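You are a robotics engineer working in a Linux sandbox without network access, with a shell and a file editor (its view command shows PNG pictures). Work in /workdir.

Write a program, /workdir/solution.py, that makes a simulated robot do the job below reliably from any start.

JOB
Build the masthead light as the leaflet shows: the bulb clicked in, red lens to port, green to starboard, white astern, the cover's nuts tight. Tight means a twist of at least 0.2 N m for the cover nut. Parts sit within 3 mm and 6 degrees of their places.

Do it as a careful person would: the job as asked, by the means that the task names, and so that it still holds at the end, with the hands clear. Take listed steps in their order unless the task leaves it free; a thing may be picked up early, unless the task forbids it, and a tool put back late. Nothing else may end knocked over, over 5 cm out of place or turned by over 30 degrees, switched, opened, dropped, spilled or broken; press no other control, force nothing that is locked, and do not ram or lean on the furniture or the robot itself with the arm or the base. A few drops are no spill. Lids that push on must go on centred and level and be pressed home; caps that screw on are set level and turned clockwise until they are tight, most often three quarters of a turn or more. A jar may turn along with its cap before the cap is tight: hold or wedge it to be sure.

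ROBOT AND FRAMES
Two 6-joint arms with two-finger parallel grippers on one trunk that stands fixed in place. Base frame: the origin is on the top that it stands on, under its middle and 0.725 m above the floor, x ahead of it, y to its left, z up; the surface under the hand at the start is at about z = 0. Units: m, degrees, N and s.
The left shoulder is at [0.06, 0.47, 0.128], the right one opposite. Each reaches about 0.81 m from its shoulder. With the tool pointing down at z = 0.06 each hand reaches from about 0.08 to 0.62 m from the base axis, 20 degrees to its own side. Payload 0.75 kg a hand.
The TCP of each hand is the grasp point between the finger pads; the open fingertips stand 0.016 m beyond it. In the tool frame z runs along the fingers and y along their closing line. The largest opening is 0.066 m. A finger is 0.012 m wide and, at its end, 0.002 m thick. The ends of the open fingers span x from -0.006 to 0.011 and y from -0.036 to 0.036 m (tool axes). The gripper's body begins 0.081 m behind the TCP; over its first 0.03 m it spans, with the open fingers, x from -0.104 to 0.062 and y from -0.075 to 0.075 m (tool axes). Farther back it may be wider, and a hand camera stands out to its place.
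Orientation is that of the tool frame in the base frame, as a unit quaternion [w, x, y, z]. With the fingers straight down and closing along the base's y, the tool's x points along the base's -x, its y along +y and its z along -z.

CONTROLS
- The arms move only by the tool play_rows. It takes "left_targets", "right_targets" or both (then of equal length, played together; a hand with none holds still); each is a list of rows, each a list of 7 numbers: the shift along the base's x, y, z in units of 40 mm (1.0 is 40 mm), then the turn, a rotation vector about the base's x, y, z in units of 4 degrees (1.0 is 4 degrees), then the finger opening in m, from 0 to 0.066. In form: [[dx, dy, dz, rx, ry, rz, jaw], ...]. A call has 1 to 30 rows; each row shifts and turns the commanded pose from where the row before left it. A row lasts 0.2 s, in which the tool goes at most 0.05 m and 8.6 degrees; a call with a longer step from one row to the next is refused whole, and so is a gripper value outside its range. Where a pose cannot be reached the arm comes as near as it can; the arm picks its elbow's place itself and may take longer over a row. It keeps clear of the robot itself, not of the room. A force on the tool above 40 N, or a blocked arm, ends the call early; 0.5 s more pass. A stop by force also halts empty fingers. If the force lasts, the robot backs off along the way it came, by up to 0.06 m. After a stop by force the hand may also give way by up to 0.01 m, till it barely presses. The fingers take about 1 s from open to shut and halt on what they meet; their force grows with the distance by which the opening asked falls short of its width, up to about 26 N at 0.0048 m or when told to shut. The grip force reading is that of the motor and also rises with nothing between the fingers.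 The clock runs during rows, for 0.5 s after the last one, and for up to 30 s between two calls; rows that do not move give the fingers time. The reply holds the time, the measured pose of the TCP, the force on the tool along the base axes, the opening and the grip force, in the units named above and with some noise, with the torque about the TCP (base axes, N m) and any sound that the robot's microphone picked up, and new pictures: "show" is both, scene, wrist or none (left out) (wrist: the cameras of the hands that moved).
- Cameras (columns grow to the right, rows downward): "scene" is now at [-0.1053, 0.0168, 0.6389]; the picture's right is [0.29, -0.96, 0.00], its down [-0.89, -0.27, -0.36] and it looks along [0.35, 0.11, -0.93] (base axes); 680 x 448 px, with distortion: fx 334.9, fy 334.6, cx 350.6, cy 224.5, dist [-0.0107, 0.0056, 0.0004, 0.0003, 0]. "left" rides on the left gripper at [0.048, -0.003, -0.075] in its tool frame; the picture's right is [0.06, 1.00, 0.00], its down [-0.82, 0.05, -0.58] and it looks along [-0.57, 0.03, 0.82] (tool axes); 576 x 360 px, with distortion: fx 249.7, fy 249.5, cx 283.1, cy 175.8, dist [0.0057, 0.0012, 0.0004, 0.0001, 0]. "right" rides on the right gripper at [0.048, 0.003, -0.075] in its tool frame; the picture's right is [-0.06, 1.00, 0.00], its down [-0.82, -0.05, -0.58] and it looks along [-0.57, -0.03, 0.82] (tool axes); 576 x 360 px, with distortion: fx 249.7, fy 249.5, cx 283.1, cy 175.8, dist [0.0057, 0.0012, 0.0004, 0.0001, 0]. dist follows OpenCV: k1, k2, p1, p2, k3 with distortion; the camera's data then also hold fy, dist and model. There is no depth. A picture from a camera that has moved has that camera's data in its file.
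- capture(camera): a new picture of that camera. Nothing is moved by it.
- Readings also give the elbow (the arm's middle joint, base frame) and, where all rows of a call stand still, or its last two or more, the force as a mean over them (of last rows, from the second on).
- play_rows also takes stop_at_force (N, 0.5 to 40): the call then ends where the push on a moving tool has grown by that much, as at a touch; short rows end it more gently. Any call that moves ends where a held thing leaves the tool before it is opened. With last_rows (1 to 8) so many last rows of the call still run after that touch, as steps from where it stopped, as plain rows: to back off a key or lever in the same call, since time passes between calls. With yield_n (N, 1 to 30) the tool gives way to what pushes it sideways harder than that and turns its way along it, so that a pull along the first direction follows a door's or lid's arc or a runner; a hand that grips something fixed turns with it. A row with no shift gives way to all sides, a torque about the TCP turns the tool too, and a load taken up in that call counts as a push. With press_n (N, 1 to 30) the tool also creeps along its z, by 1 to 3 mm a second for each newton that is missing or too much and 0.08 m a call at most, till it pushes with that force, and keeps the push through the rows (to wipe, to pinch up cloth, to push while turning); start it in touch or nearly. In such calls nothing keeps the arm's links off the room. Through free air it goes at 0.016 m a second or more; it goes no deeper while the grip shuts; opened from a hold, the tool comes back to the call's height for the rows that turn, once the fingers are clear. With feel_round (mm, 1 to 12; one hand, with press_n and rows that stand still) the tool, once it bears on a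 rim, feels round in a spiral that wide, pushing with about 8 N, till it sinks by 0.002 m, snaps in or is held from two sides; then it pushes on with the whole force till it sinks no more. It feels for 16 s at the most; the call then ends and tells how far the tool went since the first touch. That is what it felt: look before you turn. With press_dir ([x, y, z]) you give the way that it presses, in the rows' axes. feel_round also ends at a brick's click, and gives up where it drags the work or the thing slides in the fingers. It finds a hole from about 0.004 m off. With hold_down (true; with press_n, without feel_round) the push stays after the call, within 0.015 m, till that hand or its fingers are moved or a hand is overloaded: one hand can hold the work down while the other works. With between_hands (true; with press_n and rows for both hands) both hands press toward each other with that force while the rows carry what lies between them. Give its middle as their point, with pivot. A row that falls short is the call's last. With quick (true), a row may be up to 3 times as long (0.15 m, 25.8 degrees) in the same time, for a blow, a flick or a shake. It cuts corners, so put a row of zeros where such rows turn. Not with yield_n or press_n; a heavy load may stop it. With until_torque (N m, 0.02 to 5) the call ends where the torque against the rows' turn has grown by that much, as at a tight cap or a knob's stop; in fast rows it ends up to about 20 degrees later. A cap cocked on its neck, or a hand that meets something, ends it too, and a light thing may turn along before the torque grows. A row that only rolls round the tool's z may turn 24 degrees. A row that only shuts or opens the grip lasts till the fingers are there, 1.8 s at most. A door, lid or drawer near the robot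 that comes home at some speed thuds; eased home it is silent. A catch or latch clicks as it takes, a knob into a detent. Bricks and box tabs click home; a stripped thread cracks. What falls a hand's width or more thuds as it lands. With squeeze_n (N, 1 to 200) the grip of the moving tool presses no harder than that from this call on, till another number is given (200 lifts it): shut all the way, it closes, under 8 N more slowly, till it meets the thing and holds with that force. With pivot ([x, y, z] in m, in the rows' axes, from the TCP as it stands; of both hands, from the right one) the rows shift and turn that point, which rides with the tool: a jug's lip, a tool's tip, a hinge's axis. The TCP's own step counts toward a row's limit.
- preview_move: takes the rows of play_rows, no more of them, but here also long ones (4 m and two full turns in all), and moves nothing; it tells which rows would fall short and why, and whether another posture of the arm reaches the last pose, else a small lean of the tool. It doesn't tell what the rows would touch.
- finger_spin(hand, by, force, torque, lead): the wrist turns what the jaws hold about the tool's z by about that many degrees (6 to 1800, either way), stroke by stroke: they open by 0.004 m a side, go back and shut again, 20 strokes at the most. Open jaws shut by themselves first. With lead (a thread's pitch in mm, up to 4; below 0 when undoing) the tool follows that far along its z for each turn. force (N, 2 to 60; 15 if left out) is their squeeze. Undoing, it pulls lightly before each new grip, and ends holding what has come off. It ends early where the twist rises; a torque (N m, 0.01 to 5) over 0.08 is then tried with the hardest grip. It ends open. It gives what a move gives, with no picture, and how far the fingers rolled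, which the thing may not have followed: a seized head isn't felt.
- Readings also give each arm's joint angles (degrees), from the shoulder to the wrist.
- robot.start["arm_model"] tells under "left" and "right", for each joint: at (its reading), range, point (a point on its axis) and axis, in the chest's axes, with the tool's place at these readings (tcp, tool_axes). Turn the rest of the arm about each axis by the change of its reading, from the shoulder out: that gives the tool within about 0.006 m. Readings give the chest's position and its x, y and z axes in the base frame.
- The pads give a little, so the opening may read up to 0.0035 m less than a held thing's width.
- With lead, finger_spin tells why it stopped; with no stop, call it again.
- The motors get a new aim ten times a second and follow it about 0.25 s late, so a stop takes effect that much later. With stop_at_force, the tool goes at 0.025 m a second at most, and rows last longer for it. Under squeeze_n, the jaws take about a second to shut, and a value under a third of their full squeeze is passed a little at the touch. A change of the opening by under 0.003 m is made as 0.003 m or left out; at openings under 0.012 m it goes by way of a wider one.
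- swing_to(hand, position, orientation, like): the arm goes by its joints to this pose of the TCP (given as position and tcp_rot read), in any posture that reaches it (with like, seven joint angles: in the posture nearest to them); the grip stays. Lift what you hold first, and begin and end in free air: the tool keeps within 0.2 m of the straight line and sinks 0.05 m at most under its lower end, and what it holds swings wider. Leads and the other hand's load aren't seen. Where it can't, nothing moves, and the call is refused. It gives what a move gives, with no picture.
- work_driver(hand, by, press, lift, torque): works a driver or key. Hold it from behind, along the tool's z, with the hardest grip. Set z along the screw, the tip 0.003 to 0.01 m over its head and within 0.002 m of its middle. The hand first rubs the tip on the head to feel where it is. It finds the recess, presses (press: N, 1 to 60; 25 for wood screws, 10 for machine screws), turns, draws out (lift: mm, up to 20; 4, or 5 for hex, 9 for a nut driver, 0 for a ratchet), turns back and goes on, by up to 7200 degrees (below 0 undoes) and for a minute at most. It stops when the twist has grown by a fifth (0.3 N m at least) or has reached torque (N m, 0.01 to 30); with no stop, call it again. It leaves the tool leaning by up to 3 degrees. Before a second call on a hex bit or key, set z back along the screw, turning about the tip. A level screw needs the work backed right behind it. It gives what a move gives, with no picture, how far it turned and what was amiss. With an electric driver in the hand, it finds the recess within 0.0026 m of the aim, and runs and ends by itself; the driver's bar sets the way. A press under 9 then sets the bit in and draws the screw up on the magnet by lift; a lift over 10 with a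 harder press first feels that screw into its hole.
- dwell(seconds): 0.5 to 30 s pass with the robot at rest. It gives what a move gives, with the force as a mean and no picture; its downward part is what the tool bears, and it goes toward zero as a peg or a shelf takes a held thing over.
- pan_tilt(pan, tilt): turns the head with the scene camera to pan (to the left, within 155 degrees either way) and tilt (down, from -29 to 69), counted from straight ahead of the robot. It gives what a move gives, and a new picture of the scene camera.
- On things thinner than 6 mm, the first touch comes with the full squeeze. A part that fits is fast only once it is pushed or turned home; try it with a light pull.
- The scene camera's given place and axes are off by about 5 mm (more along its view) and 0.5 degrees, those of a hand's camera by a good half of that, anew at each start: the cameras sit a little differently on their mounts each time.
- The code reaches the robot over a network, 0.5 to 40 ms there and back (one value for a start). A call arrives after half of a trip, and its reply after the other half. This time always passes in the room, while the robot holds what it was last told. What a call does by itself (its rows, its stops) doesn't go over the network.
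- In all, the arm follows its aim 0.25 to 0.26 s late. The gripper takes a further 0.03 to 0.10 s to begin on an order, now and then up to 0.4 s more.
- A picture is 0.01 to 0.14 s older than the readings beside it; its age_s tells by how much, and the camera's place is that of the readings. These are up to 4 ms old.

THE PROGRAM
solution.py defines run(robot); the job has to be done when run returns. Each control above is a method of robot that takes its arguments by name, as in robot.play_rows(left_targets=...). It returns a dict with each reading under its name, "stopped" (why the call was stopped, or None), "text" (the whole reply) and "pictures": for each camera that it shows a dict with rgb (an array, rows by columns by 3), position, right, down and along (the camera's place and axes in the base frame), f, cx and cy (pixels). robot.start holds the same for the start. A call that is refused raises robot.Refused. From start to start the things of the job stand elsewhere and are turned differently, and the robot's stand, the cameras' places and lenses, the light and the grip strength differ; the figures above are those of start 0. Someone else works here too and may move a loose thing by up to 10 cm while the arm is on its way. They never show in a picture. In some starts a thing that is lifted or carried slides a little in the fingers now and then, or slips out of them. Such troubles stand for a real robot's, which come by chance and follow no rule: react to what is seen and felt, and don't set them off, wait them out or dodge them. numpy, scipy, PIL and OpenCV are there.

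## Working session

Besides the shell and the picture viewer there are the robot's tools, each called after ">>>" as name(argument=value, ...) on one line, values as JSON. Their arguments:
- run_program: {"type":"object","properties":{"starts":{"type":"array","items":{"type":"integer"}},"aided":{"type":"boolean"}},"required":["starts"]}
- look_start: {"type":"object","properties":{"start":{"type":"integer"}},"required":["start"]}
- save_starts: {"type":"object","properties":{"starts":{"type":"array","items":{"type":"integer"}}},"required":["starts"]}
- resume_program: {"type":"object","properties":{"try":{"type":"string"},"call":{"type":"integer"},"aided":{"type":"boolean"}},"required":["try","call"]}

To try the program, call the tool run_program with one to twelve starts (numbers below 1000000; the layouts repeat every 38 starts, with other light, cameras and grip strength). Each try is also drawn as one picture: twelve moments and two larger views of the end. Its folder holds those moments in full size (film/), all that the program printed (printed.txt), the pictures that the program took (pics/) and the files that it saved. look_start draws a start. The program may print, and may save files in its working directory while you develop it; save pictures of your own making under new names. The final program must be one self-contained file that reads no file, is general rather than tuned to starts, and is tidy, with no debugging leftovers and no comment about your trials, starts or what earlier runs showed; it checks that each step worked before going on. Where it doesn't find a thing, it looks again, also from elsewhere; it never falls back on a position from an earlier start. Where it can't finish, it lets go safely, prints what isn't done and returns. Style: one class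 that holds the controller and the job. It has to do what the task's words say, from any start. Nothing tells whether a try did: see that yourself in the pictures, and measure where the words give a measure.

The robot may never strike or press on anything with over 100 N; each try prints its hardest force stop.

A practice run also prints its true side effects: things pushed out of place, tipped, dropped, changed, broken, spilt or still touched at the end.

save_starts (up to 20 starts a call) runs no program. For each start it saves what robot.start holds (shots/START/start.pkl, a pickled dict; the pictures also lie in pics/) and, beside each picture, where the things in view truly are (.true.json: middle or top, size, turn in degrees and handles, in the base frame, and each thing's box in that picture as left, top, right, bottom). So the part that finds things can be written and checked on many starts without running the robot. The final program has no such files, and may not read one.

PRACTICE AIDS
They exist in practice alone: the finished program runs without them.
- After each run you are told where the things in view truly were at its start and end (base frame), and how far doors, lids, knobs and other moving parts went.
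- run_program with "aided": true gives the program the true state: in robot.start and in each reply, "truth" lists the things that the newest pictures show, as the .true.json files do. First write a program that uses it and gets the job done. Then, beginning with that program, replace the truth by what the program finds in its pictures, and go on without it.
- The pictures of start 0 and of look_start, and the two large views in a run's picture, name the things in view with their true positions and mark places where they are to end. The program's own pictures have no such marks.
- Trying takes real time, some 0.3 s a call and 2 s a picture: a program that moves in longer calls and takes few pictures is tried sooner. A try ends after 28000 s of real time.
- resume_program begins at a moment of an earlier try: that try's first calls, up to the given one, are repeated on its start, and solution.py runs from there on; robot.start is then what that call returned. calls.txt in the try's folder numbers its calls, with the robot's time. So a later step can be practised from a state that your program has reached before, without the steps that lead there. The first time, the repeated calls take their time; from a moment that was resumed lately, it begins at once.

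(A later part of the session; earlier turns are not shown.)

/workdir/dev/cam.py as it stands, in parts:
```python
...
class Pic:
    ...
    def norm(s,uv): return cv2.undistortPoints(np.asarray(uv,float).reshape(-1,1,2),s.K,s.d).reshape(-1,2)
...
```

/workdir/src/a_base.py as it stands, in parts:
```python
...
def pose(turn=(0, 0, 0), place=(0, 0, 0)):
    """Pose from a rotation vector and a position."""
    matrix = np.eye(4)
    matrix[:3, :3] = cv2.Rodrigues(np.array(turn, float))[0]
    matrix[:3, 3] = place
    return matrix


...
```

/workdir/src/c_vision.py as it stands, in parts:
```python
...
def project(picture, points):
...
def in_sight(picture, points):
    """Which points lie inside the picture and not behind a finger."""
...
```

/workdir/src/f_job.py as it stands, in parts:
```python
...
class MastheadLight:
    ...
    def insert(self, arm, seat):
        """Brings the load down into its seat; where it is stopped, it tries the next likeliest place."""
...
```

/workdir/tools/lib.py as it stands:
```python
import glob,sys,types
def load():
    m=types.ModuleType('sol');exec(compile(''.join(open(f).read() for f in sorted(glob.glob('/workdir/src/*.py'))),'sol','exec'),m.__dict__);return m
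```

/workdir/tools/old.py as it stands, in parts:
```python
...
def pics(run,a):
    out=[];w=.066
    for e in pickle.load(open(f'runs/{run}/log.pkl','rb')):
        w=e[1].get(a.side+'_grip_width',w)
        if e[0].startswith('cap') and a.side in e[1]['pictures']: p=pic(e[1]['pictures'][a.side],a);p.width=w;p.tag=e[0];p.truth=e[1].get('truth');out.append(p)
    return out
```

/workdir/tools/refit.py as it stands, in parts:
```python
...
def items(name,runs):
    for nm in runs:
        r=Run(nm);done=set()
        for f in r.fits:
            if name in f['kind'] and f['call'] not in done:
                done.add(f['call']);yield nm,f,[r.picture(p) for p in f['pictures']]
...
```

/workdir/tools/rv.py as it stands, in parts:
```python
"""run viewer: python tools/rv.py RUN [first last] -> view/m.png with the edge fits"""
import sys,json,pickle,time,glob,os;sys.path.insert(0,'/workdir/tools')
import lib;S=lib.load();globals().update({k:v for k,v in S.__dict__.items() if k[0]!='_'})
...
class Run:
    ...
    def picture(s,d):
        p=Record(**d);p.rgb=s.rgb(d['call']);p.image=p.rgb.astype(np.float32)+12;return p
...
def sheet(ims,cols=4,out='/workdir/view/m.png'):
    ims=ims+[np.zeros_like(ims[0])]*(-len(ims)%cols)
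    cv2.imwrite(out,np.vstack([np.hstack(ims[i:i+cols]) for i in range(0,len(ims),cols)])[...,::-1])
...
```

```bash
cd /workdir; for s in 7 37; do echo "== $s"; grep -vE "lower|press|stock|HEARD" runs/027_start$s/trace.txt | grep -B4 -A3 "STOPPED" | cut -c1-170 | head -n 18; done; echo == 34; grep -vE "lower|press|stock|settle" runs/027_start34/trace.txt | grep -B5 -A14 -m1 STOPPED | cut -c1-170; grep -h " pull" runs/027*/trace.txt | awk '{printf "%.1f/%.4f ", $4,$5}'; echo; grep -h "short" runs/027*/trace.txt | cut -c1-250 | head -4; for s in 1 10 17 28 36; do grep -E "twist|tight" runs/027_start$s/trace.txt | awk '$3=="twist"{printf "%s", $4} $3=="tight"{printf ":%s ", $9}'; echo; done
```

```text
== 7
 288   412 settle [1.4] [ 1.14  0.83  0.21  0.01 -0.16  0.01] sag [-0.11  0.01  0.5 ]
 290   414 settle [2.2, 1.1] [-0.46  0.37 -0.87  0.09  0.31 -0.29] sag [-0.06 -0.07  0.76]
 291   416 grip 0.0227 [ 2.4   0.54  6.37 -0.02  0.72  0.15]
 292   416 load support 0.90 0.90 [-1.77 -0.47 -4.42 -0.06 -0.62 -0.19] (286.2 -75.0 4.3 y92.7 t0.7) T [292, -75, 13] y3.0 t0 foot 0.003
 293   419 STOPPED stopped in row 4 (left hand): the held thing left the tool; the commanded pose is now the measured one
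 293   419 MISHAP stopped in row 4 (left hand): the held thing left the tool; the commanded pose is now the measured one []
 297   424 settle [2.4] [-0.    0.51  2.3  -0.   -0.   -0.01] sag [-0.05  0.08  0.77]
 303   431 leg cover left cost 1.54 grasp (286.0 -74.0 24.5 y130.0 t180.0) stop None
--
 386   543   pull 3.750555746982381 0.11311715183114768 [-2.3, 4.0, -17.4]
 389   548 load support 0.72 0.89 [-0.    0.    6.64  0.   -0.   -0.  ] (367.0 100.5 111.3 y179.8 t0.7) T [370, 100, 124] y-95.0 t0 foot 0.112
 392   551 blocked [6.7, 6.2] [ 0.84  0.78  5.96 -0.57 -0.07  0.21]
 392   551 MISHAP something is in the left hand's way []
 393   553 STOPPED stopped in row 4 (left hand): the held thing left the tool; the commanded pose is now the measured one
 393   553 MISHAP stopped in row 4 (left hand): the held thing left the tool; the commanded pose is now the measured one []
 397   557 settle [1.8] [-0.51  0.68 -1.53  0.23  0.26  0.  ] sag [-0.04  0.03  0.57]
 402   562 leg nut right cost 2.07 grasp (512.0 -138.0 23.0 y-80.0 t180.0) stop (160.0 -60.0 0.0 y-30.0 t0.0)
== 37
 726   988 settle [5.3, 5.2, 3.4, 2.3, 2.0, 2.0, 1.9, 1.9, 1.9] [-0.33  0.77  1.67 -0.2  -0.15  0.04] sag [-0.   -0.07  1.16]
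 726   988   entry [0. 0.] T [362, 61, 124] y112.0 t0 foot 0.112
 729   991   bears [ 0.54 -0.78 10.75] want 3.5 [3.6, -5.0, 8.4] T [362, 61, 124] y112.0 t0 foot 0.112
 731   992 load support 0.83 0.85 [-0.    0.    4.26  0.   -0.    0.  ] (364.8 56.1 114.2 y136.4 t1.1) T [362, 61, 124] y112.0 t0 foot 0.112
 734   996 STOPPED stopped in row 2 (left hand): the held thing left the tool; the commanded pose is now the measured one
 734   996 MISHAP stopped in row 2 (left hand): the held thing left the tool; the commanded pose is now the measured one []
 739  1002 settle [7.6, 4.1] [-0.42 -1.12 -3.95  0.14  0.34  0.01] sag [ 0.   -0.01  0.95]
 743  1006 leg nut right cost 3.67 grasp (431.5 -3.0 24.1 y-100.0 t160.0) stop (140.0 20.0 0.0 y0.0 t0.0)
== 34
 434   622 inspect nut score 0.90 support 0.84 rest 0 (432.8 -33.3 0.0 y0.0 t0.0) T [432, -33, 12] y115.0 t0 foot 0.0
 436   624 inspect nut score 0.89 support 0.79 rest 0 (432.7 -33.5 0.0 y0.0 t0.0) T [432, -33, 12] y115.0 t0 foot 0.0
 444   634 grip 0.0232 [-0.55  0.36  1.37  0.07 -0.12 -0.05]
 445   634 load support 0.81 0.82 [ 0.42 -0.35  0.    0.   -0.   -0.  ] (432.4 -33.3 -0.1 y0.1 t0.0) T [432, -33, 12] y115.0 t0 foot 0.0
 447   638 HEARD thud
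 447   638 STOPPED stopped in row 6 (right hand): the held thing left the tool; the commanded pose is now the measured one
 447   638 MISHAP stopped in row 6 (right hand): the held thing left the tool; the commanded pose is now the measured one [('cover nut', [0.44, -0.042, 0.012], -175.0, 90
 459   649 leg nut right cost 2.07 grasp (326.0 -172.0 23.0 y-120.0 t180.0) stop (140.0 20.0 0.0 y30.0 t0.0)
 463   656 inspect nut score 0.91 support 0.78 rest 0 (325.2 -173.6 0.0 y0.0 t0.0) T [324, -173, 12] y125.0 t0 foot 0.0
 466   659 inspect nut score 0.92 support 0.81 rest 0 (325.0 -173.2 0.0 y0.0 t0.0) T [324, -173, 12] y125.0 t0 foot 0.0
 474   669 grip 0.0239 [ 0.35 -0.04 -0.72 -0.07 -0.07  0.03]
 475   669 load support 0.80 0.87 [ 0.52  0.28 -0.    0.    0.    0.  ] (324.7 -173.6 0.2 y-0.0 t0.0) T [324, -173, 12] y125.0 t0 foot 0.0
 482   678 load support 0.71 0.81 [ 0.    0.   -0.18  0.    0.    0.  ] (141.8 19.0 68.3 y30.0 t0.3) T [141, 20, 78] y155.0 t0 foot 0.066
 487   684   bears [-0.14  0.94  1.82] want -4.0 [-0.5, -8.1, 10.5] T [139, 21, 12] y155.0 t0 foot 0.0
 500   697 leg nut left cost 0.01 grasp (142.0 22.0 23.0 y100.0 t180.0) stop None
 505   705 inspect nut score 0.93 support 0.86 rest 0 (141.3 21.1 0.0 y0.0 t0.0) T [139, 21, 12] y155.0 t0 foot 0.0
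 509   709 inspect nut score 0.93 support 0.76 rest 0 (140.9 21.3 0.0 y0.0 t0.0) T [139, 21, 12] y155.0 t0 foot 0.0
 513   716 grip 0.0235 [ 0.24 -0.67 -0.56  0.63  0.31  0.27]
 514   716 load support 0.79 0.79 [ 0.11  0.99 -0.   -0.   -0.   -0.  ] (140.9 20.9 0.1 y0.0 t0.1) T [139, 21, 12] y154.0 t0 foot 0.0
 520   728 load support 0.80 0.79 [-0.    0.   -0.41  0.   -0.    0.  ] (371.8 50.5 161.5 y176.4 t0.4) T [370, 51, 173] y-30.0 t1 foot 0.161
2.9/0.1141 0.9/0.1125 2.4/0.1153 2.5/0.1139 0.2/0.1113 0.2/0.1118 2.4/0.1135 0.2/0.1115 0.2/0.1122 2.1/0.1138 0.2/0.1116 1.9/0.1134 2.5/0.1136 1.4/0.1111 0.1/0.1110 0.2/0.1120 0.2/0.1129 0.1/0.1112 7.8/0.1156 0.9/0.1132 0.2/0.1098 6.1/0.1192 3.8/0.1131 
 102   144 left hand would fall short: row 9 (row 9: the arm would meet the robot's body; short by 0.017 m and 7.0 degrees; no clear posture reaches the last pose from here; it does with the tool turned by [13.0, 27.0, 2.0] degrees about the base axe
 103   144 left hand would fall short: row 9 (row 9: the arm would meet the robot's body; short by 0.012 m and 3.0 degrees; no clear posture reaches the last pose from here; it does with the tool turned by [-5.0, 14.0, 1.0] degrees about the base axe
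 104   144 left hand would fall short: row 9 (row 9: the arm would meet the robot's body; short by 0.006 m and 2.0 degrees; no clear posture reaches the last pose from here; it does with the tool turned by [-1.0, 14.0, 5.0] degrees about the base axe
 105   144 left hand would fall short: row 9 (row 9: the arm would meet the robot's body; short by 0.013 m and 5.0 degrees; no clear posture reaches the last pose from here; it does with the tool turned by [6.0, 14.0, -2.0] degrees about the base axe
012:y74.0 12:y112.0 012:y-134.0 12:y73.0 12:y110.0 12:y-135.0 
12:y-148.0 12:y45.0 12:y-157.0 12:y-149.0 12:y44.0 12:y-158.0 
12:y-39.0 12:y-25.0 12:y76.0 12:y-40.0 12:y-30.0 12:y75.0 
012:y-1.0 012:y73.0 012:y17.0 12:y-4.0 12:y71.0 12:y15.0 
12:y-174.0 12:y4.0 12:y-75.0 12:y-174.0 12:y2.0 12:y-76.0 
```

```bash
cd /workdir; grep -vE "lower|press|settle" runs/027_start34/trace.txt | tail -n 24 | cut -c1-190; cat > /tmp/t.py <<'E'
import sys;sys.path.insert(0,'/workdir/tools')
from rv import *
r=Run('027_start34');ims=[]
for c,d in r.pics.items():
    T=[t for t in r.log[c-1][2].get('truth',[]) if t['name']=='cover nut' and t['tilt']>30 and t['centre'][2]<.03]
    if not T:continue
    p=r.picture(d);q=np.array([T[0]['centre']])
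    if not in_sight(p,q)[0] or (p.arm and norm(p.pose[:3,3]-q)>.22):continue
    u=project(p,q)[0];w=int(max(36,14/norm(p.pose[:3,3]-q)))
    im=cv2.resize(cv2.getRectSubPix(p.rgb,(w,w),u),(240,240),interpolation=cv2.INTER_CUBIC);cv2.putText(im,'%d t%d y%d'%(c,T[0]['tilt'],T[0]['yaw']),(3,13),0,.45,(255,255,0));ims.append(im)
sheet(ims[:21],7)
E
python /tmp/t.py
```

```text
 672   942   pull 0.17905891634217852 0.11200254833739479 [-7.4, 13.9, -16.9]
 727  1034   down after 5 -105.87180925173625
 736  1047 stock nut [(0.74, 0, [440.0, -42.0])]
 737  1047 leg nut right cost 2.46 grasp (440.0 -42.0 23.0 y140.0 t180.0) stop (160.0 -60.0 0.0 y120.0 t0.0)
 741  1054 inspect nut score 0.72 support 0.50 rest 0 (439.3 -41.8 0.0 y0.0 t0.0) T [440, -42, 12] y-175.0 t90 foot -0.003
 743  1056 inspect nut score 0.67 support 0.43 rest 0 (439.6 -41.4 0.0 y0.0 t0.0) T [440, -42, 12] y-175.0 t90 foot -0.003
 748  1063 grip 0.0283 [ 0.42 -0.27  1.18  0.18  0.16 -0.01]
 748  1063 MISHAP the nut is not in the fingers [('cover nut', [0.441, -0.04, 0.012], -177.0, 90)]
 757  1074 stock nut [(0.66, 0, [442.0, -38.0])]
 758  1074 leg nut right cost 2.63 grasp (442.0 -38.0 23.0 y140.0 t180.0) stop (160.0 -60.0 0.0 y120.0 t0.0)
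 762  1080 inspect nut score 0.73 support 0.49 rest 0 (444.3 -40.4 0.0 y0.0 t0.0) T [441, -40, 12] y-177.0 t90 foot -0.003
 765  1083 inspect nut score 0.72 support 0.43 rest 0 (444.4 -39.8 0.0 y0.0 t0.0) T [441, -40, 12] y-177.0 t90 foot -0.003
 771  1092 grip 0.0283 [-0.25  0.57 -2.92 -0.85 -0.11  0.01]
 771  1092 MISHAP the nut is not in the fingers [('cover nut', [0.444, -0.038, 0.012], -180.0, 90)]
 780  1103 stock nut [(0.59, 0, [444.0, -36.0])]
 781  1103 leg nut right cost 2.65 grasp (442.4 -36.0 23.8 y180.0 t170.0) stop (160.0 -60.0 0.0 y90.0 t0.0)
 785  1110 inspect nut score 0.63 support 0.52 rest 0 (444.7 -38.8 0.0 y0.0 t0.0) T [444, -38, 12] y-179.0 t90 foot -0.003
 787  1112 inspect nut score 0.56 support 0.50 rest 0 (443.8 -38.8 0.0 y0.0 t0.0) T [444, -38, 12] y-179.0 t90 foot -0.003
 790  1117 grip 0.0225 [ 0.04  0.   -0.27 -0.12  0.    0.05]
 791  1117 load support 0.51 0.55 [ 3.13 -0.74  0.    0.   -0.    0.  ] (440.4 -39.5 -0.4 y0.1 t0.0) T [444, -38, 12] y-180.0 t90 foot -0.003
 793  1121 STOPPED stopped in row 6 (right hand): the held thing left the tool; the commanded pose is now the measured one
 793  1121 MISHAP stopped in row 6 (right hand): the held thing left the tool; the commanded pose is now the measured one [('cover nut', [0.433, -0.004, 0.012], 27.0, 90)]
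 793  1121 enough
 793  1121 cpu 165.581212822
```

View /workdir/view/m.png

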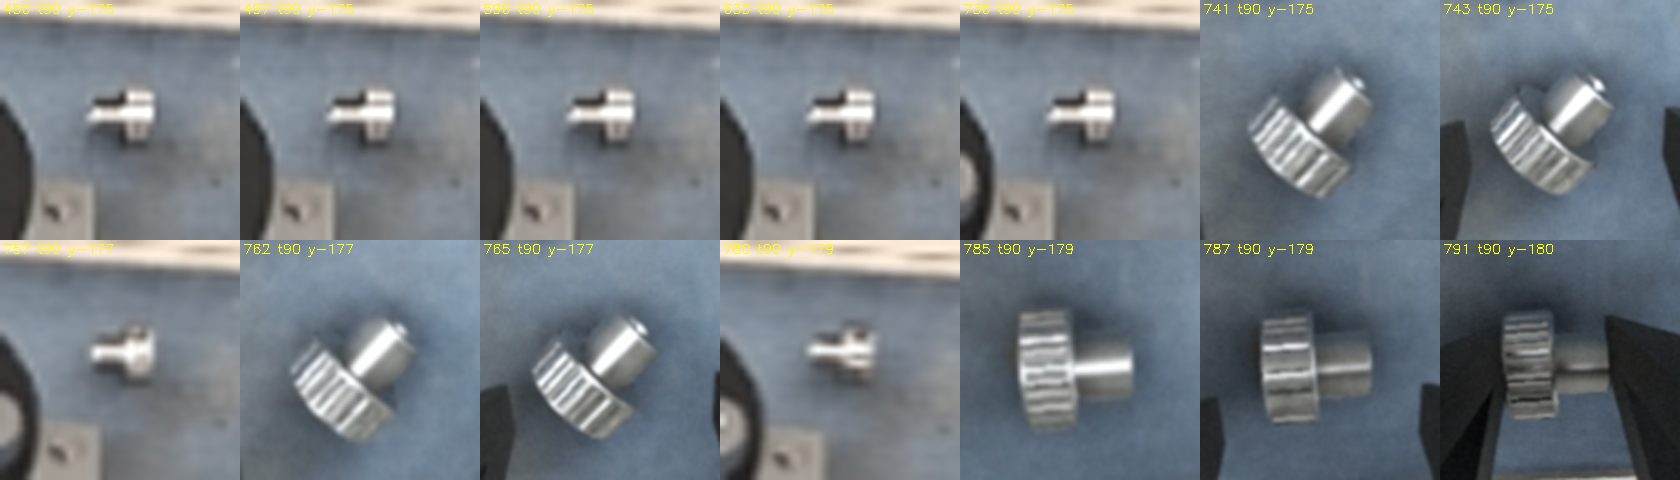

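```bash
cd /workdir; wc -l src/*.py; cat src/f_job.py
```

```text
   99 src/a_base.py
   94 src/b_parts.py
  244 src/c_vision.py
  196 src/d_arm.py
  116 src/e_plan.py
  631 src/f_job.py
 1380 total


# ------------------------------------------------------------------- the job

CRUISE = 0.19  # height of the TCP at which any load passes over the light
LOOK = 0.09    # least height of the TCP for a first look at a part
OPEN = 0.066
TIGHT = 0.2    # N m
STROKE = 150 * DEG  # the wrist turns a nut from minus this to plus this
SEARCH = np.array(list(product(range(-12, 13), repeat=2))) * 0.3 * MM  # where a seat may truly be


class MastheadLight:
    """The controller of both arms and the job. A mishap raises RuntimeError."""

    def __init__(self, robot):
        self.robot = robot
        self.arms = [make_arm("left"), make_arm("right")]
        self.reply = {}
        self.note(robot.start)
        for arm in self.arms:
            arm.told_camera = inv(forward(arm, arm.joints)) @ self.told_pose(robot.start["pictures"][arm.side])
            arm.camera, arm.command = arm.told_camera, forward(arm, arm.joints)
        self.head = np.eye(4)
        self.light = None
        self.loose, self.fitted, self.phantoms = [], [], []
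        self.fixtures = self.hidden = None

    # Readings and pictures

    def note(self, reply):
        self.reply = reply
        for arm in self.arms:
            w, x, y, z = reply[arm.side + "_tcp_rot"]
            arm.joints = backward(arm, pose(Rotation.from_quat([x, y, z, w]).as_rotvec(),
                                            reply[arm.side + "_position"]))
            arm.width = reply[arm.side + "_grip_width"]

    @staticmethod
    def tool(arm):
        return true_pose(arm, arm.joints)

    @staticmethod
    def told_pose(shot):
        axes = np.array([shot["right"], shot["down"], shot["along"]]).T
        return pose(Rotation.from_matrix(axes).as_rotvec(), shot["position"])

    def capture(self, arm=None):
        """A picture from an arm's camera, or else from the scene camera."""
        camera = arm.side if arm else "scene"
        shot = self.robot.capture(camera=camera)["pictures"][camera]
        picture = Record(arm=arm, image=shot["rgb"].astype(np.float32) + 12, distortion=shot["dist"],
                         focal=np.array([shot["f"], shot["fy"]]), centre=np.array([shot["cx"], shot["cy"]]) - 0.5)
        picture.call = D.calls  #DBG
        if arm:
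            picture.joints, picture.width = backward(arm, self.told_pose(shot) @ inv(arm.told_camera)), arm.width
            picture.pose = true_pose(arm, picture.joints) @ arm.camera
        else:
            picture.pose = self.told_pose(shot) @ self.head
        D.pictures[D.calls] = picture  #DBG
        return picture

    # Motion

    def take_command(self, arm, rise=0.0):
        """Gives the hand a known command, from which the following rows count."""
        command = aim(arm, joints_for(arm, within_reach(arm, shift(z=rise) @ self.tool(arm), FULL_REACH)))
        x, y, z, w = Rotation.from_matrix(command[:3, :3]).as_quat()
        with suppress(self.robot.Refused):
            self.note(self.robot.swing_to(hand=arm.side, position=command[:3, 3].tolist(), orientation=[w, x, y, z],
                                          like=self.reply[arm.side + "_joint angles"]))
            arm.command = command

    @staticmethod
    def rows(arm, commands):
        return {arm.side + "_targets": [[*(difference(after, before) / ROW_UNITS).tolist(), arm.jaw]
                                        for before, after in zip([arm.command] + commands, commands)]}

    def play(self, arm, commands, **options):
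        """Commands poses, one a row; tells whether all of them were played."""
        for first in range(0, len(commands), 30):
            chunk = commands[first:first + 30]
            self.note(self.robot.play_rows(**self.rows(arm, chunk), **options))
            arm.command = chunk[-1]
            if self.reply["stopped"]:
                arm.command = forward(arm, arm.joints)
                return False
        return True

    def move(self, arm, goal, step=0.035, push=0.0, **options):
        """Moves in a straight line, aiming past the joints' sag and friction.

        push is a downward force in N.
        """
        start, first = self.tool(arm), arm.joints
        last = joints_for(arm, goal)
        change = last - first
        turn = max(abs(change[5] - change[0]) + abs(change[3]), norm(difference(goal, start)[3:]))
        count = int(max(norm(goal[:3, 3] - start[:3, 3]) / step, turn / (6.5 * DEG))) + 1
        reach = max(REACH, stretch(arm, goal), stretch(arm, start)) + 1e-4
        commands, before = [arm.command], first
        for share in np.arange(1, count + 1) / count:
            tool = true_pose(arm, first + share * change)
            tool[:3, 3] = start[:3, 3] + share * (goal[:3, 3] - start[:3, 3])
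            joints = joints_for(arm, within_reach(arm, tool, reach))
            way, before = np.clip((joints - before) * count / (0.08 * DEG), -1, 1), joints
            jump = difference(aim(arm, joints, way, push), commands[-1])
            pieces = int(max(norm(jump[:3]) / 0.048, norm(jump[3:]) / (8.3 * DEG))) + 1
            for _ in range(pieces):
                place = commands[-1][:3, 3]
                commands.append(shift(*place) @ nudge(jump / pieces) @ shift(*-place) @ commands[-1])
        if not self.play(arm, commands[1:] + commands[-1:], **options):
            raise RuntimeError(self.reply["stopped"])

    def trim(self, arm, goal, push=0.0):
        """Makes one small step toward a goal; returns by how much the joints missed it."""
        joints = arm.joints + correction(arm, goal)[0]
        self.move(arm, true_pose(arm, joints), push=push)
        return arm.joints - joints

    def settle(self, arm, goal, slack=1.3, step=0.035):
        """Moves to a pose in free air, to within slack times the tolerance, learning the joints' sag."""
        goal = within_reach(arm, goal, FULL_REACH)
        self.move(arm, goal, step)
        error, sag = arm.joints - joints_for(arm, goal), arm.sag
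        misses = []  #DBG
        for attempt in range(9):
            place = self.tool(arm)[:3, 3]
            misses.append(round(float(norm(place - goal[:3, 3]) / MM), 1))  #DBG
            arm.sag = np.clip(arm.sag + error * max(0.7 - 0.15 * attempt, 0.25), SAG - SAG_RANGE, SAG + SAG_RANGE)
            change, miss = correction(arm, goal)
            if miss < slack or not change.any():
                break
            error = self.trim(arm, goal)
            if norm(place - goal[:3, 3]) > (0.006 if attempt else 0.012) and norm(place - self.tool(arm)[:3, 3]) < MM:
                say('blocked', misses, difference(goal, self.tool(arm)) / UNIT)  #DBG
                arm.sag = sag
                arm.barred.append(goal)
                raise RuntimeError(f"something is in the {arm.side} hand's way")
        else:
            arm.sag = sag
        say('settle', misses, difference(goal, self.tool(arm)) / UNIT, 'sag', arm.sag[:3] / DEG)  #DBG

    def can_reach(self, arm, tool):
        """Asks the robot whether it would let the hand go to a pose."""
        poses = [forward(arm, joints) for joints in np.linspace(arm.joints, joints_for(arm, tool), 10)[1:]]
        reply = self.robot.preview_move(**self.rows(arm, poses))
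        if reply.get(arm.side + " hand would fall short"): say(reply['text'][:300])  #DBG
        return "row 9" not in reply["text"]

    def set_jaw(self, arm, jaw):
        arm.jaw = jaw
        self.play(arm, [arm.command] * 3)

    def above(self, arm, tool, height):
        return within_reach(arm, shift(z=max(height - tool[2, 3], 0)) @ tool)

    def rise(self, arm, height=CRUISE):
        tool = self.tool(arm)
        if tool[2, 3] < height - 0.025:
            self.move(arm, within_reach(arm, shift(z=0.025) @ tool, FULL_REACH), 0.01)
            self.move(arm, self.above(arm, tool, height))

    def travel(self, arm, goal, height=CRUISE):
        """Goes up, across and down to a pose; the hand turns well clear of the post."""
        self.rise(arm, height)
        arm.sag = SAG
        over = self.above(arm, goal, height)
        for end in (self.tool(arm), over):
            if norm(end[:2, 3]) < 0.16:
                self.move(arm, within_reach(arm, shift(0.16 - end[0, 3]) @ end))
        self.move(arm, over)
        self.take_command(arm)
        if goal[2, 3] < height:
            self.move(arm, within_reach(arm, goal))

    def park(self, arm):
        home = pointing_down(arm, (0.3, arm.shoulder[1, 3], 0.28))
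        if norm(difference(home, self.tool(arm))[:3]) > 0.03:
            self.travel(arm, home)

    # Finding things

    def find_light(self):
        for pan, head_tilt in ((5, 63), (25, 55), (-20, 55)):
            self.note(self.robot.pan_tilt(pan=pan, tilt=head_tilt))
            found = detect(make_plan(self.capture()), LIGHT, 0.4)
            if found:
                return found[0]
        raise RuntimeError("the light's base is not in sight")

    def calibrate(self, arm, place):
        """Calibrates an arm with pictures from over a place and from nearer by."""
        scene = self.capture()
        scene_doubt = doubts(0.5, 0.05) if any(other.calibrated for other in self.arms) else doubts(7, 0.7)
        nearer = arm.shoulder[:2, 3] + arc(0.32, bearing_of(arm, place))[0]
        pictures = []
        self.set_jaw(arm, OPEN)
        for twist in (0, 12, -12):
            views = [(nearer, 0.15, roll, lean)
                     for roll, lean in ((100, -22), (100, 18), (0, 18), (0, -22), (-100, -22), (-100, 18))]
            views += [(place, 0.17, roll, 0) for roll in range(-150, 151, 60)]
            for spot, height, roll, lean in views:
                goal = pointing_down(arm, (*spot, height), (roll + twist) * DEG, lean * DEG)
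                self.travel(arm, goal, height if pictures else CRUISE)
                pictures.append(self.capture(arm))
            if calibrate(arm, pictures, scene, scene_doubt, self.light):
                arm.calibrated = True
                return pictures, scene
        raise RuntimeError(f"the {arm.side} arm could not be calibrated")

    def prepare(self):
        """Finds the light, chooses the arm that builds and measures the light with it."""
        for arm in self.arms:
            self.take_command(arm)
            self.park(arm)
        self.light = self.find_light()
        self.arms.sort(key=lambda arm: norm(self.light.spot - arm.shoulder[:2, 3]))
        told = self.told_pose(self.reply["pictures"]["scene"])
        pictures, scene = self.calibrate(self.arms[0], self.light.spot)
        self.head = inv(told) @ scene.pose
        self.light = sightings(make_plan(scene), LIGHT, self.light.spot, 0.03)[0]
        self.light.pose, support = measure(pictures[-6:], LIGHT, self.light.pose, self.light.pose, doubts(3, 0))
        say('light', support, P(self.light.pose))  #DBG
        if support < 0.4:
            raise RuntimeError("the light's base could not be measured")

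    def take_stock(self, picture):
        """Updates the loose parts from a picture; those that it cannot show are kept."""
        plan = make_plan(picture)
        fixtures = robot_heights(self.arms)

        def hide(parts):
            for part in parts:
                plan.seen &= distance_to(silhouette(picture, part)) > CELL

        hide([self.light] + self.fitted)
        for kind in (COVER, RED, GREEN, BULB, WHITE, NUT):
            wanted = sum(step[0] is kind for step in STEPS[len(self.fitted):])
            found = [part for part in (detect(plan, kind, 0.45) if wanted else [])
                     if part.score > 0.45 + 0.25 * ramp(norm(part.spot - self.light.spot), 0.4, 0.5)
                     and not any(other.kind is kind and norm(other.spot - part.spot) < 0.01 for other in self.phantoms)]
            found += [old for old in self.loose if old.kind is kind and plan.seen[silhouette(picture, old)].mean() < 0.9
                      and all(norm(old.spot - part.spot) > 0.02 for part in found)]
            found = sorted(found, key=lambda part: -part.score)
            if wanted: say('stock', kind.name, [(round(float(f.score), 2), f.rest, (f.spot / MM).round().tolist()) for f in found])  #DBG
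            self.loose = [part for part in self.loose if part.kind is not kind] + found[:wanted]
            hide(found[:wanted])
            if kind is GREEN or kind is WHITE:
                fixtures = np.maximum(fixtures, furniture_heights(plan, self.light) if kind is GREEN else block_heights(plan))
                plan.seen &= distance_to(fixtures > 0) > 2 * CELL
        if not picture.arm:
            self.fixtures, self.hidden = fixtures, ~plan.seen

    def count(self, kind):
        return sum(part.kind is kind and part.score > 0.56 for part in self.loose)

    def look_for(self, kinds):
        """Looks for parts with the scene camera and, while one is missing, with the hands."""
        for arm in self.arms:
            self.park(arm)
        self.take_stock(self.capture())
        spots = [*self.light.spot + ((0.11, 0.03), (0, -0.11), (-0.11, 0), (0, 0.12)),
                 (0.24, 0.46), (0.46, 0.42), (0.12, 0.22), (0.45, -0.16), (0.28, -0.3), (0.12, -0.18)]
        for spot, roll in product(spots, (-80, 80)):
            if all(self.count(kind) >= sum(other is kind for other in kinds) for kind in kinds):
                break
            self.take_stock(self.capture(self.hover(spot, 0.23, roll * DEG)))

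    def hover(self, spot, height, roll=0.0):
        """Points the nearer hand at a spot, as steeply as it can, for a look; returns its arm."""
        arm = min(self.arms, key=lambda arm: norm(spot - arm.shoulder[:2, 3]))
        self.call_up(arm)
        for lean in np.arange(0, 60, 2) * DEG:
            tool = pointing_down(arm, (*spot, 0), roll, lean) @ shift(z=-height / np.cos(lean))
            if np.allclose(tool, within_reach(arm, tool)):
                break
        arm.jaw = OPEN
        self.travel(arm, tool)
        return arm

    def call_up(self, arm):
        """Gets the other arm out of the way and this one calibrated."""
        for other in self.arms:
            if other is not arm:
                self.park(other)
        if not arm.calibrated:
            self.calibrate(arm, (0.28, 0.15 * arm.shoulder[1, 3]))

    def inspect(self, arm, part):
        """Measures a part on the table from close by; tells whether it is as expected."""
        picture = self.capture(arm)
        guesses = [guess for guess in sightings(make_plan(picture), part.kind, part.spot, 0.025) if guess.score > 0.25]
        fits = [(*measure([picture], part.kind, guess.pose, shift(*guess.spot),
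                          doubts((3, 3, 0), (0, 0, 5 if guess.rest else 0))), guess)
                for guess in guesses + [Record(**{**vars(part), "score": 0.3})]]
        where, support, seen = max(fits, key=lambda entry: entry[1] + 0.2 * entry[2].score)
        seen.pose, seen.spot = where, (where @ inv(part.kind.rests[seen.rest]))[:2, 3]
< truncated lines 307-348 >
...pend(part)
                break
            arm = leg.arm
            self.call_up(arm)
            arm.jaw = part.kind.opening
            self.travel(arm, self.above(arm, part.pose @ leg.grasp, LOOK))
            if self.inspect(arm, part):
                self.settle(arm, shift(z=0.027) @ part.pose @ leg.grasp, 3)
                if self.inspect(arm, part):
                    self.grip(arm, part, leg.grasp)
                    return leg
            leg = self.plan(part, seat, direct)
        raise RuntimeError(f"the {part.kind.name} cannot be gripped where it is")

    def grip(self, arm, part, grasp):
        self.settle(arm, shift(z=0.012) @ part.pose @ grasp, 4, 0.005)
        self.settle(arm, part.pose @ grasp, 2, 0.004)
        self.set_jaw(arm, 0.0)
        part.held, part.grasp = inv(self.tool(arm)) @ part.pose, grasp
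        say('grip', arm.width, difference(part.held, inv(grasp)) / UNIT)  #DBG
        arm.load = part
        self.loose = [other for other in self.loose if other is not part]
        self.check_grip(arm, part.kind)
        self.look_at_load(arm, doubts((1.2, 0.8, 0), 0) if part.kind.round else doubts((1.5, 0.8, 1.5), 0.7))

    @staticmethod
    def check_grip(arm, kind):
        if abs(arm.width - kind.width) > 0.0025:
            raise RuntimeError(f"the {kind.name} is not in the fingers")

    def look_at_load(self, arm, doubt=doubts((0, 0, 4), 0)):
        """Measures how the part sits in the fingers, where it may have slid; tells whether it could."""
        part, picture = arm.load, self.capture(arm)
        tool = picture.pose @ inv(arm.camera)
        likely, turned = (measure([picture], part.kind, tool @ part.held, tool @ shift(z=0.008), size)
                          for size in (doubt, doubts((3, 0.8, 4), (0.7, 8, 1))))
        where, support = turned if turned[1] > likely[1] + 0.2 else likely
        say('load support %.2f %.2f' % (likely[1], turned[1]), difference(inv(tool) @ where, part.held) / UNIT, P(where), truth(Record(kind=part.kind, pose=where)))  #DBG
        if support > 0.45:
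            part.held = inv(tool) @ where
        return support > 0.45

    def check_load(self, arm):
        """Makes sure that the part still sits well enough in the fingers to be fitted."""
        part = arm.load
        self.check_grip(arm, part.kind)
        if not self.look_at_load(arm):
            raise RuntimeError(f"the {part.kind.name} cannot be made out in the fingers")
        slide = difference(part.held @ part.grasp, np.eye(4))
        if np.any(abs(slide) > doubts((3.5 if part.kind is NUT else 9, 4, 16), (7, 7, 12))):
            raise RuntimeError(f"the {part.kind.name} has slid in the fingers")

    def release(self, arm, opening):
        """Takes any push off the hand, opens it and keeps the fingers evenly clear of the part."""
        tool = self.tool(arm)
        self.move(arm, tool)
        self.set_jaw(arm, opening)
        arm.load = None
        self.take_command(arm)
        with suppress(RuntimeError):
            self.settle(arm, tool, 4)

    def lower(self, arm, tool, height):
        """Lowers the load from a height over a pose till it bears on something; returns the height left."""
        for level in np.arange(height - 0.003, -0.009, -0.003):
            self.trim(arm, within_reach(arm, shift(z=level) @ tool, FULL_REACH))
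            say('  lower', difference(self.tool(arm), tool) / UNIT, 'want %.1f' % (level / MM), self.reply[arm.side + '_ft_force'], self.reply.get('heard', ''))  #DBG
            height = self.tool(arm)[2, 3] - tool[2, 3]
            if height - level > (0.003 if self.reply[arm.side + "_ft_force"][2] > 8.5 else 0.007):
                break
        say('  bears', difference(self.tool(arm), tool)[:3] / MM, 'want %.1f' % (level / MM), self.reply[arm.side + '_ft_force'], truth(Record(kind=arm.load.kind, pose=tool)))  #DBG
        return height

    def put_down(self, arm, where):
        part = arm.load
        self.travel(arm, self.above(arm, where @ inv(part.held), LOOK))
        height = 0.008 if self.look_at_load(arm) else 0.03
        tool = where @ inv(part.held)
        self.settle(arm, shift(z=height) @ tool, 3, 0.015)
        self.lower(arm, tool, height)
        self.release(arm, part.kind.opening)
        part.pose, part.spot = where, where[:2, 3]
        self.loose.append(part)

    def clear_hand(self, arm):
        """Lifts a hand clear and sets aside whatever it still holds."""
        part = arm.load
        if part and (arm.width < 0.0015 or norm(difference(self.tool(arm) @ part.held, part.pose)[:3]) < 0.005):
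            self.release(arm, part.kind.opening)
        self.rise(arm)
        if arm.load:
            obstacles, spots = self.surroundings(part)
            stops = np.array([part.pose] + [shift(*spot) @ about_z(yaw) @ part.kind.rests[part.rest]
                                            for spot in spots for yaw in around(12)])
            self.put_down(arm, stops[grasp_costs(arm, part.kind, stops @ inv(part.held), obstacles).argmin()])

    # Fitting

    def takes_thread(self, arm):
        """Gives the held nut its first stroke; tells, by a light pull, whether it has taken hold."""
        turned = self.roll(arm, STROKE, until_torque=0.12)
        height = self.tool(arm)[2, 3]
        if turned:
            self.move(arm, within_reach(arm, shift(z=0.008) @ self.tool(arm), FULL_REACH), 0.004, push=-2)
            say('  pull', (self.tool(arm)[2, 3] - height) / MM, (self.tool(arm) @ arm.load.held)[2, 3], self.reply[arm.side + '_ft_force'])  #DBG
            if self.tool(arm)[2, 3] < height + 0.0025 and (self.tool(arm) @ arm.load.held)[2, 3] < STUD_TOP:
                return True
        self.roll(arm, -STROKE)
        return False

    def insert(self, arm, seat):
        """Brings the load down into its seat; where it is stopped, it tries the next likeliest place."""
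        part = arm.load
        over = seat @ shift(part.kind.berth, 0, 0.123 - seat[2, 3])
        self.travel(arm, self.above(arm, over @ inv(part.held), CRUISE))
        self.check_load(arm)
        self.settle(arm, over @ inv(part.held), 3, 0.015)
        chances = np.exp(-norm(SEARCH, axis=1) / (1.3 * MM))
        for _ in range(20):
            self.check_load(arm)
            tool = shift(*SEARCH[chances.argmax()]) @ seat @ inv(part.held)
            self.settle(arm, shift(z=part.kind.entry) @ tool, step=0.006)
            say('  entry', SEARCH[chances.argmax()] / MM, truth(Record(kind=part.kind, pose=seat)))  #DBG
            if self.lower(arm, tool, part.kind.entry) < part.kind.inside and (part.kind is not NUT or self.takes_thread(arm)):
                return
            touched = difference(self.tool(arm) @ part.held, seat)[:2]
            chances *= 1 - 0.75 * np.exp(-(norm(SEARCH - touched, axis=1) / MM) ** 2)
            self.move(arm, within_reach(arm, shift(z=0.004) @ self.tool(arm), FULL_REACH))
        raise RuntimeError(f"the {part.kind.name} does not go in")

    def press_home(self, arm):
        """Presses the load down harder and harder till it clicks."""
        for force in range(8, 30, 3):
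            self.move(arm, shift(z=-MM) @ self.tool(arm), push=force)
            say('  press', force, P(self.tool(arm) @ arm.load.held), self.reply[arm.side + '_ft_force'], self.reply.get('heard', ''))  #DBG
            if self.reply.get("heard"):
                return
        raise RuntimeError(f"the {arm.load.kind.name} does not click in")

    def roll(self, arm, angle, rate=23 * DEG, **options):
        """Turns the wrist to an angle, clockwise seen from above."""
        turn = angle - arm.signs[5] * arm.joints[5]
        shares = np.linspace(0, 1, int(abs(turn) / rate) + 2)[1:]
        return self.play(arm, [arm.command @ about_z(share * turn) for share in np.r_[shares, 1]], **options)

    def regrip_nut(self, arm, place, roll):
        """Takes a fresh, centred grip on a nut on its stud, with the wrist at an angle."""
        self.move(arm, self.tool(arm))
        self.set_jaw(arm, 0.034)
        arm.load = None
        self.take_command(arm)
        self.roll(arm, roll)
        self.settle(arm, pointing_down(arm, place + 0.0225 * UP, roll), 1.7)
        self.move(arm, self.tool(arm))
        self.set_jaw(arm, 0.0)
        self.check_grip(arm, NUT)

    def run_down(self, arm, place):
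        """Turns a started nut down its stud in long strokes till it bears on the cover."""
        for stroke in range(10):
            self.regrip_nut(arm, place + max(0.005 - stroke * STROKE / np.pi * MM, 0) * UP, -STROKE)
            if not self.roll(arm, STROKE, until_torque=0.08) and stroke > 3:
                say('  down after', stroke, arm.joints[5] / DEG)  #DBG
                return
        raise RuntimeError("the nut turns without taking hold")

    def tighten(self, seat):
        """Twists a nut, each time with a fresh grip, till it has twice withstood the torque."""
        arm, place, held = self.arms[0], (self.light.pose @ seat)[:3, 3], 0
        arm.jaw = NUT.opening
        self.travel(arm, pointing_down(arm, place + 0.05 * UP))
        self.settle(arm, pointing_down(arm, place + 0.045 * UP), 3)
        for margin in [0.08] * 9 + [0.04] * 6:
            self.regrip_nut(arm, place, -15 * DEG)
            held += not self.roll(arm, 20 * DEG, 3 * DEG, until_torque=TIGHT + margin)
            say('  twist', held, '%.0f' % (arm.joints[5] / DEG), (self.tool(arm)[:3, 3] - place) / MM, self.reply[arm.side + '_grip_force'], (self.reply['stopped'] or '')[28:60])  #DBG
            if held == 2:
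                break
        self.release(arm, NUT.opening)
        self.capture(arm); say('tight', held, truth(Record(kind=NUT, pose=shift(*place))))  #DBG
        return held > 0

    def find_misfit(self, arm, kind, seat):
        """Looks at a part that was let go in its seat; returns its pose if it sits wrongly."""
        self.rise(arm, 0.16)
        self.set_jaw(arm, 0.05)
        pictures = [self.capture(arm)]
        where, support = measure(pictures, kind, seat, seat, doubts((2, 2, 0), 0))
        say('seated support %.2f' % support, difference(where, seat) / UNIT, truth(Record(kind=kind, pose=where)))  #DBG
        if support > 0.5 and norm(difference(where, seat)[:3]) < 0.0035:
            return None
        for roll in (-90, 0, 90):
            self.travel(arm, pointing_down(arm, (*seat[:2, 3], 0.17), roll * DEG), 0.17)
            pictures.append(self.capture(arm))
        seated = measure(pictures, kind, seat, seat, doubts((1, 1, 0), 0))[1]
        where, support = measure(pictures, kind, shift(z=0.006) @ seat, seat, doubts(3, 4))
        say('second look %.2f %.2f' % (seated, support), difference(where, seat) / UNIT)  #DBG
        if max(seated, support) < 0.3:
            raise RuntimeError(f"the {kind.name} has not stayed in its seat")
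        return where if support > seated + 0.1 and where[2, 3] > seat[2, 3] + 0.003 else None

    def fit_part(self, kind, seat):
        """Fits the part that the building hand holds."""
        arm = self.arms[0]
        part = arm.load
        if kind.round:
            aligned = pointing_down(arm, seat[:3, 3], -STROKE if kind is NUT else 0) @ part.held
            seat = shift(*seat[:3, 3]) @ about_z(np.arctan2(aligned[1, 0], aligned[0, 0]))
        for _ in range(3):
            self.insert(arm, seat)
            if kind is NUT:
                self.run_down(arm, seat[:3, 3])
                return self.release(arm, kind.opening)
            if kind is BULB:
                self.press_home(arm)
            else:
                self.check_load(arm)
            self.release(arm, kind.width + 0.018)
            part.pose = self.find_misfit(arm, kind, seat)
            if part.pose is None:
                return
            arm.jaw = kind.width + 0.018
            self.travel(arm, shift(z=0.03) @ part.pose @ part.grasp)
            self.settle(arm, shift(z=0.027) @ part.pose @ part.grasp, 3)
            self.grip(arm, part, part.grasp)
        raise RuntimeError(f"the {kind.name} does not stay in its seat")

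    def hemmed_in(self):
        """The loose parts that will be hard to grip once the light is built."""
        built = [Record(kind=kind, pose=self.light.pose @ seat) for kind, seat in STEPS]
        now, then = (widened(with_parts(self.fixtures, [self.light] + parts)) for parts in (self.fitted, built))

        def cost(part, obstacles):
            return min(grasp_costs(arm, part.kind, part.pose @ part.kind.grasps, obstacles).min() for arm in self.arms)

        return [part for part in self.loose if part.score > 0.56 and cost(part, then) > cost(part, now) + 2.5]

    def try_step(self, kind, seat):
        """Makes one trip with one part; tells whether that has done the step."""
        seat = self.light.pose @ seat
        self.look_for([kind] if self.fitted else [kind for kind, _ in STEPS])
        for part in self.hemmed_in():
            if part.kind is not kind:
                leg = self.pick([part], next(self.light.pose @ seat for kind, seat in STEPS if kind is part.kind), False)
                break
        else:
            parts = [part for part in self.loose if part.kind is kind]
            if not parts:
                self.phantoms.clear()
                raise RuntimeError(f"no {kind.name} is in sight")
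            leg = self.pick(parts, seat)
        if leg.stop is None:
            self.fit_part(kind, seat)
            self.fitted.append(Record(kind=kind, pose=seat))
        else:
            self.put_down(leg.arm, leg.stop)
        return leg.stop is None

    def persist(self, what, attempt, *arguments):
        """Repeats an attempt, with free hands each time, till it succeeds."""
        for _ in range(14):
            try:
                for arm in self.arms:
                    self.clear_hand(arm)
                if attempt(*arguments):
                    return
            except RuntimeError as mishap:
                print(f"Trying to {what}: {mishap}.")
                mishaps(mishap)  #DBG
        raise RuntimeError(f"could not {what}")

    def run(self):
        to_do = [(f"fit the {kind.name}", self.try_step, kind, seat) for kind, seat in STEPS]
        # Twice round the nuts, since tightening one can ease the others.
        to_do += 2 * [("tighten a nut", self.tighten, seat) for kind, seat in STEPS if kind is NUT]
        try:
            self.prepare()
            while to_do:
                self.persist(*to_do[0])
                to_do.pop(0)
            print("The masthead light is built.")
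        except (RuntimeError, self.robot.Refused) as reason:
            print(f"Stopped: {reason}. Not done:", ", ".join(task[0] for task in to_do))
        for arm in self.arms:
            with suppress(RuntimeError):
                self.clear_hand(arm)
            with suppress(RuntimeError):
                self.park(arm)


def run(robot):
    MastheadLight(robot).run()
```

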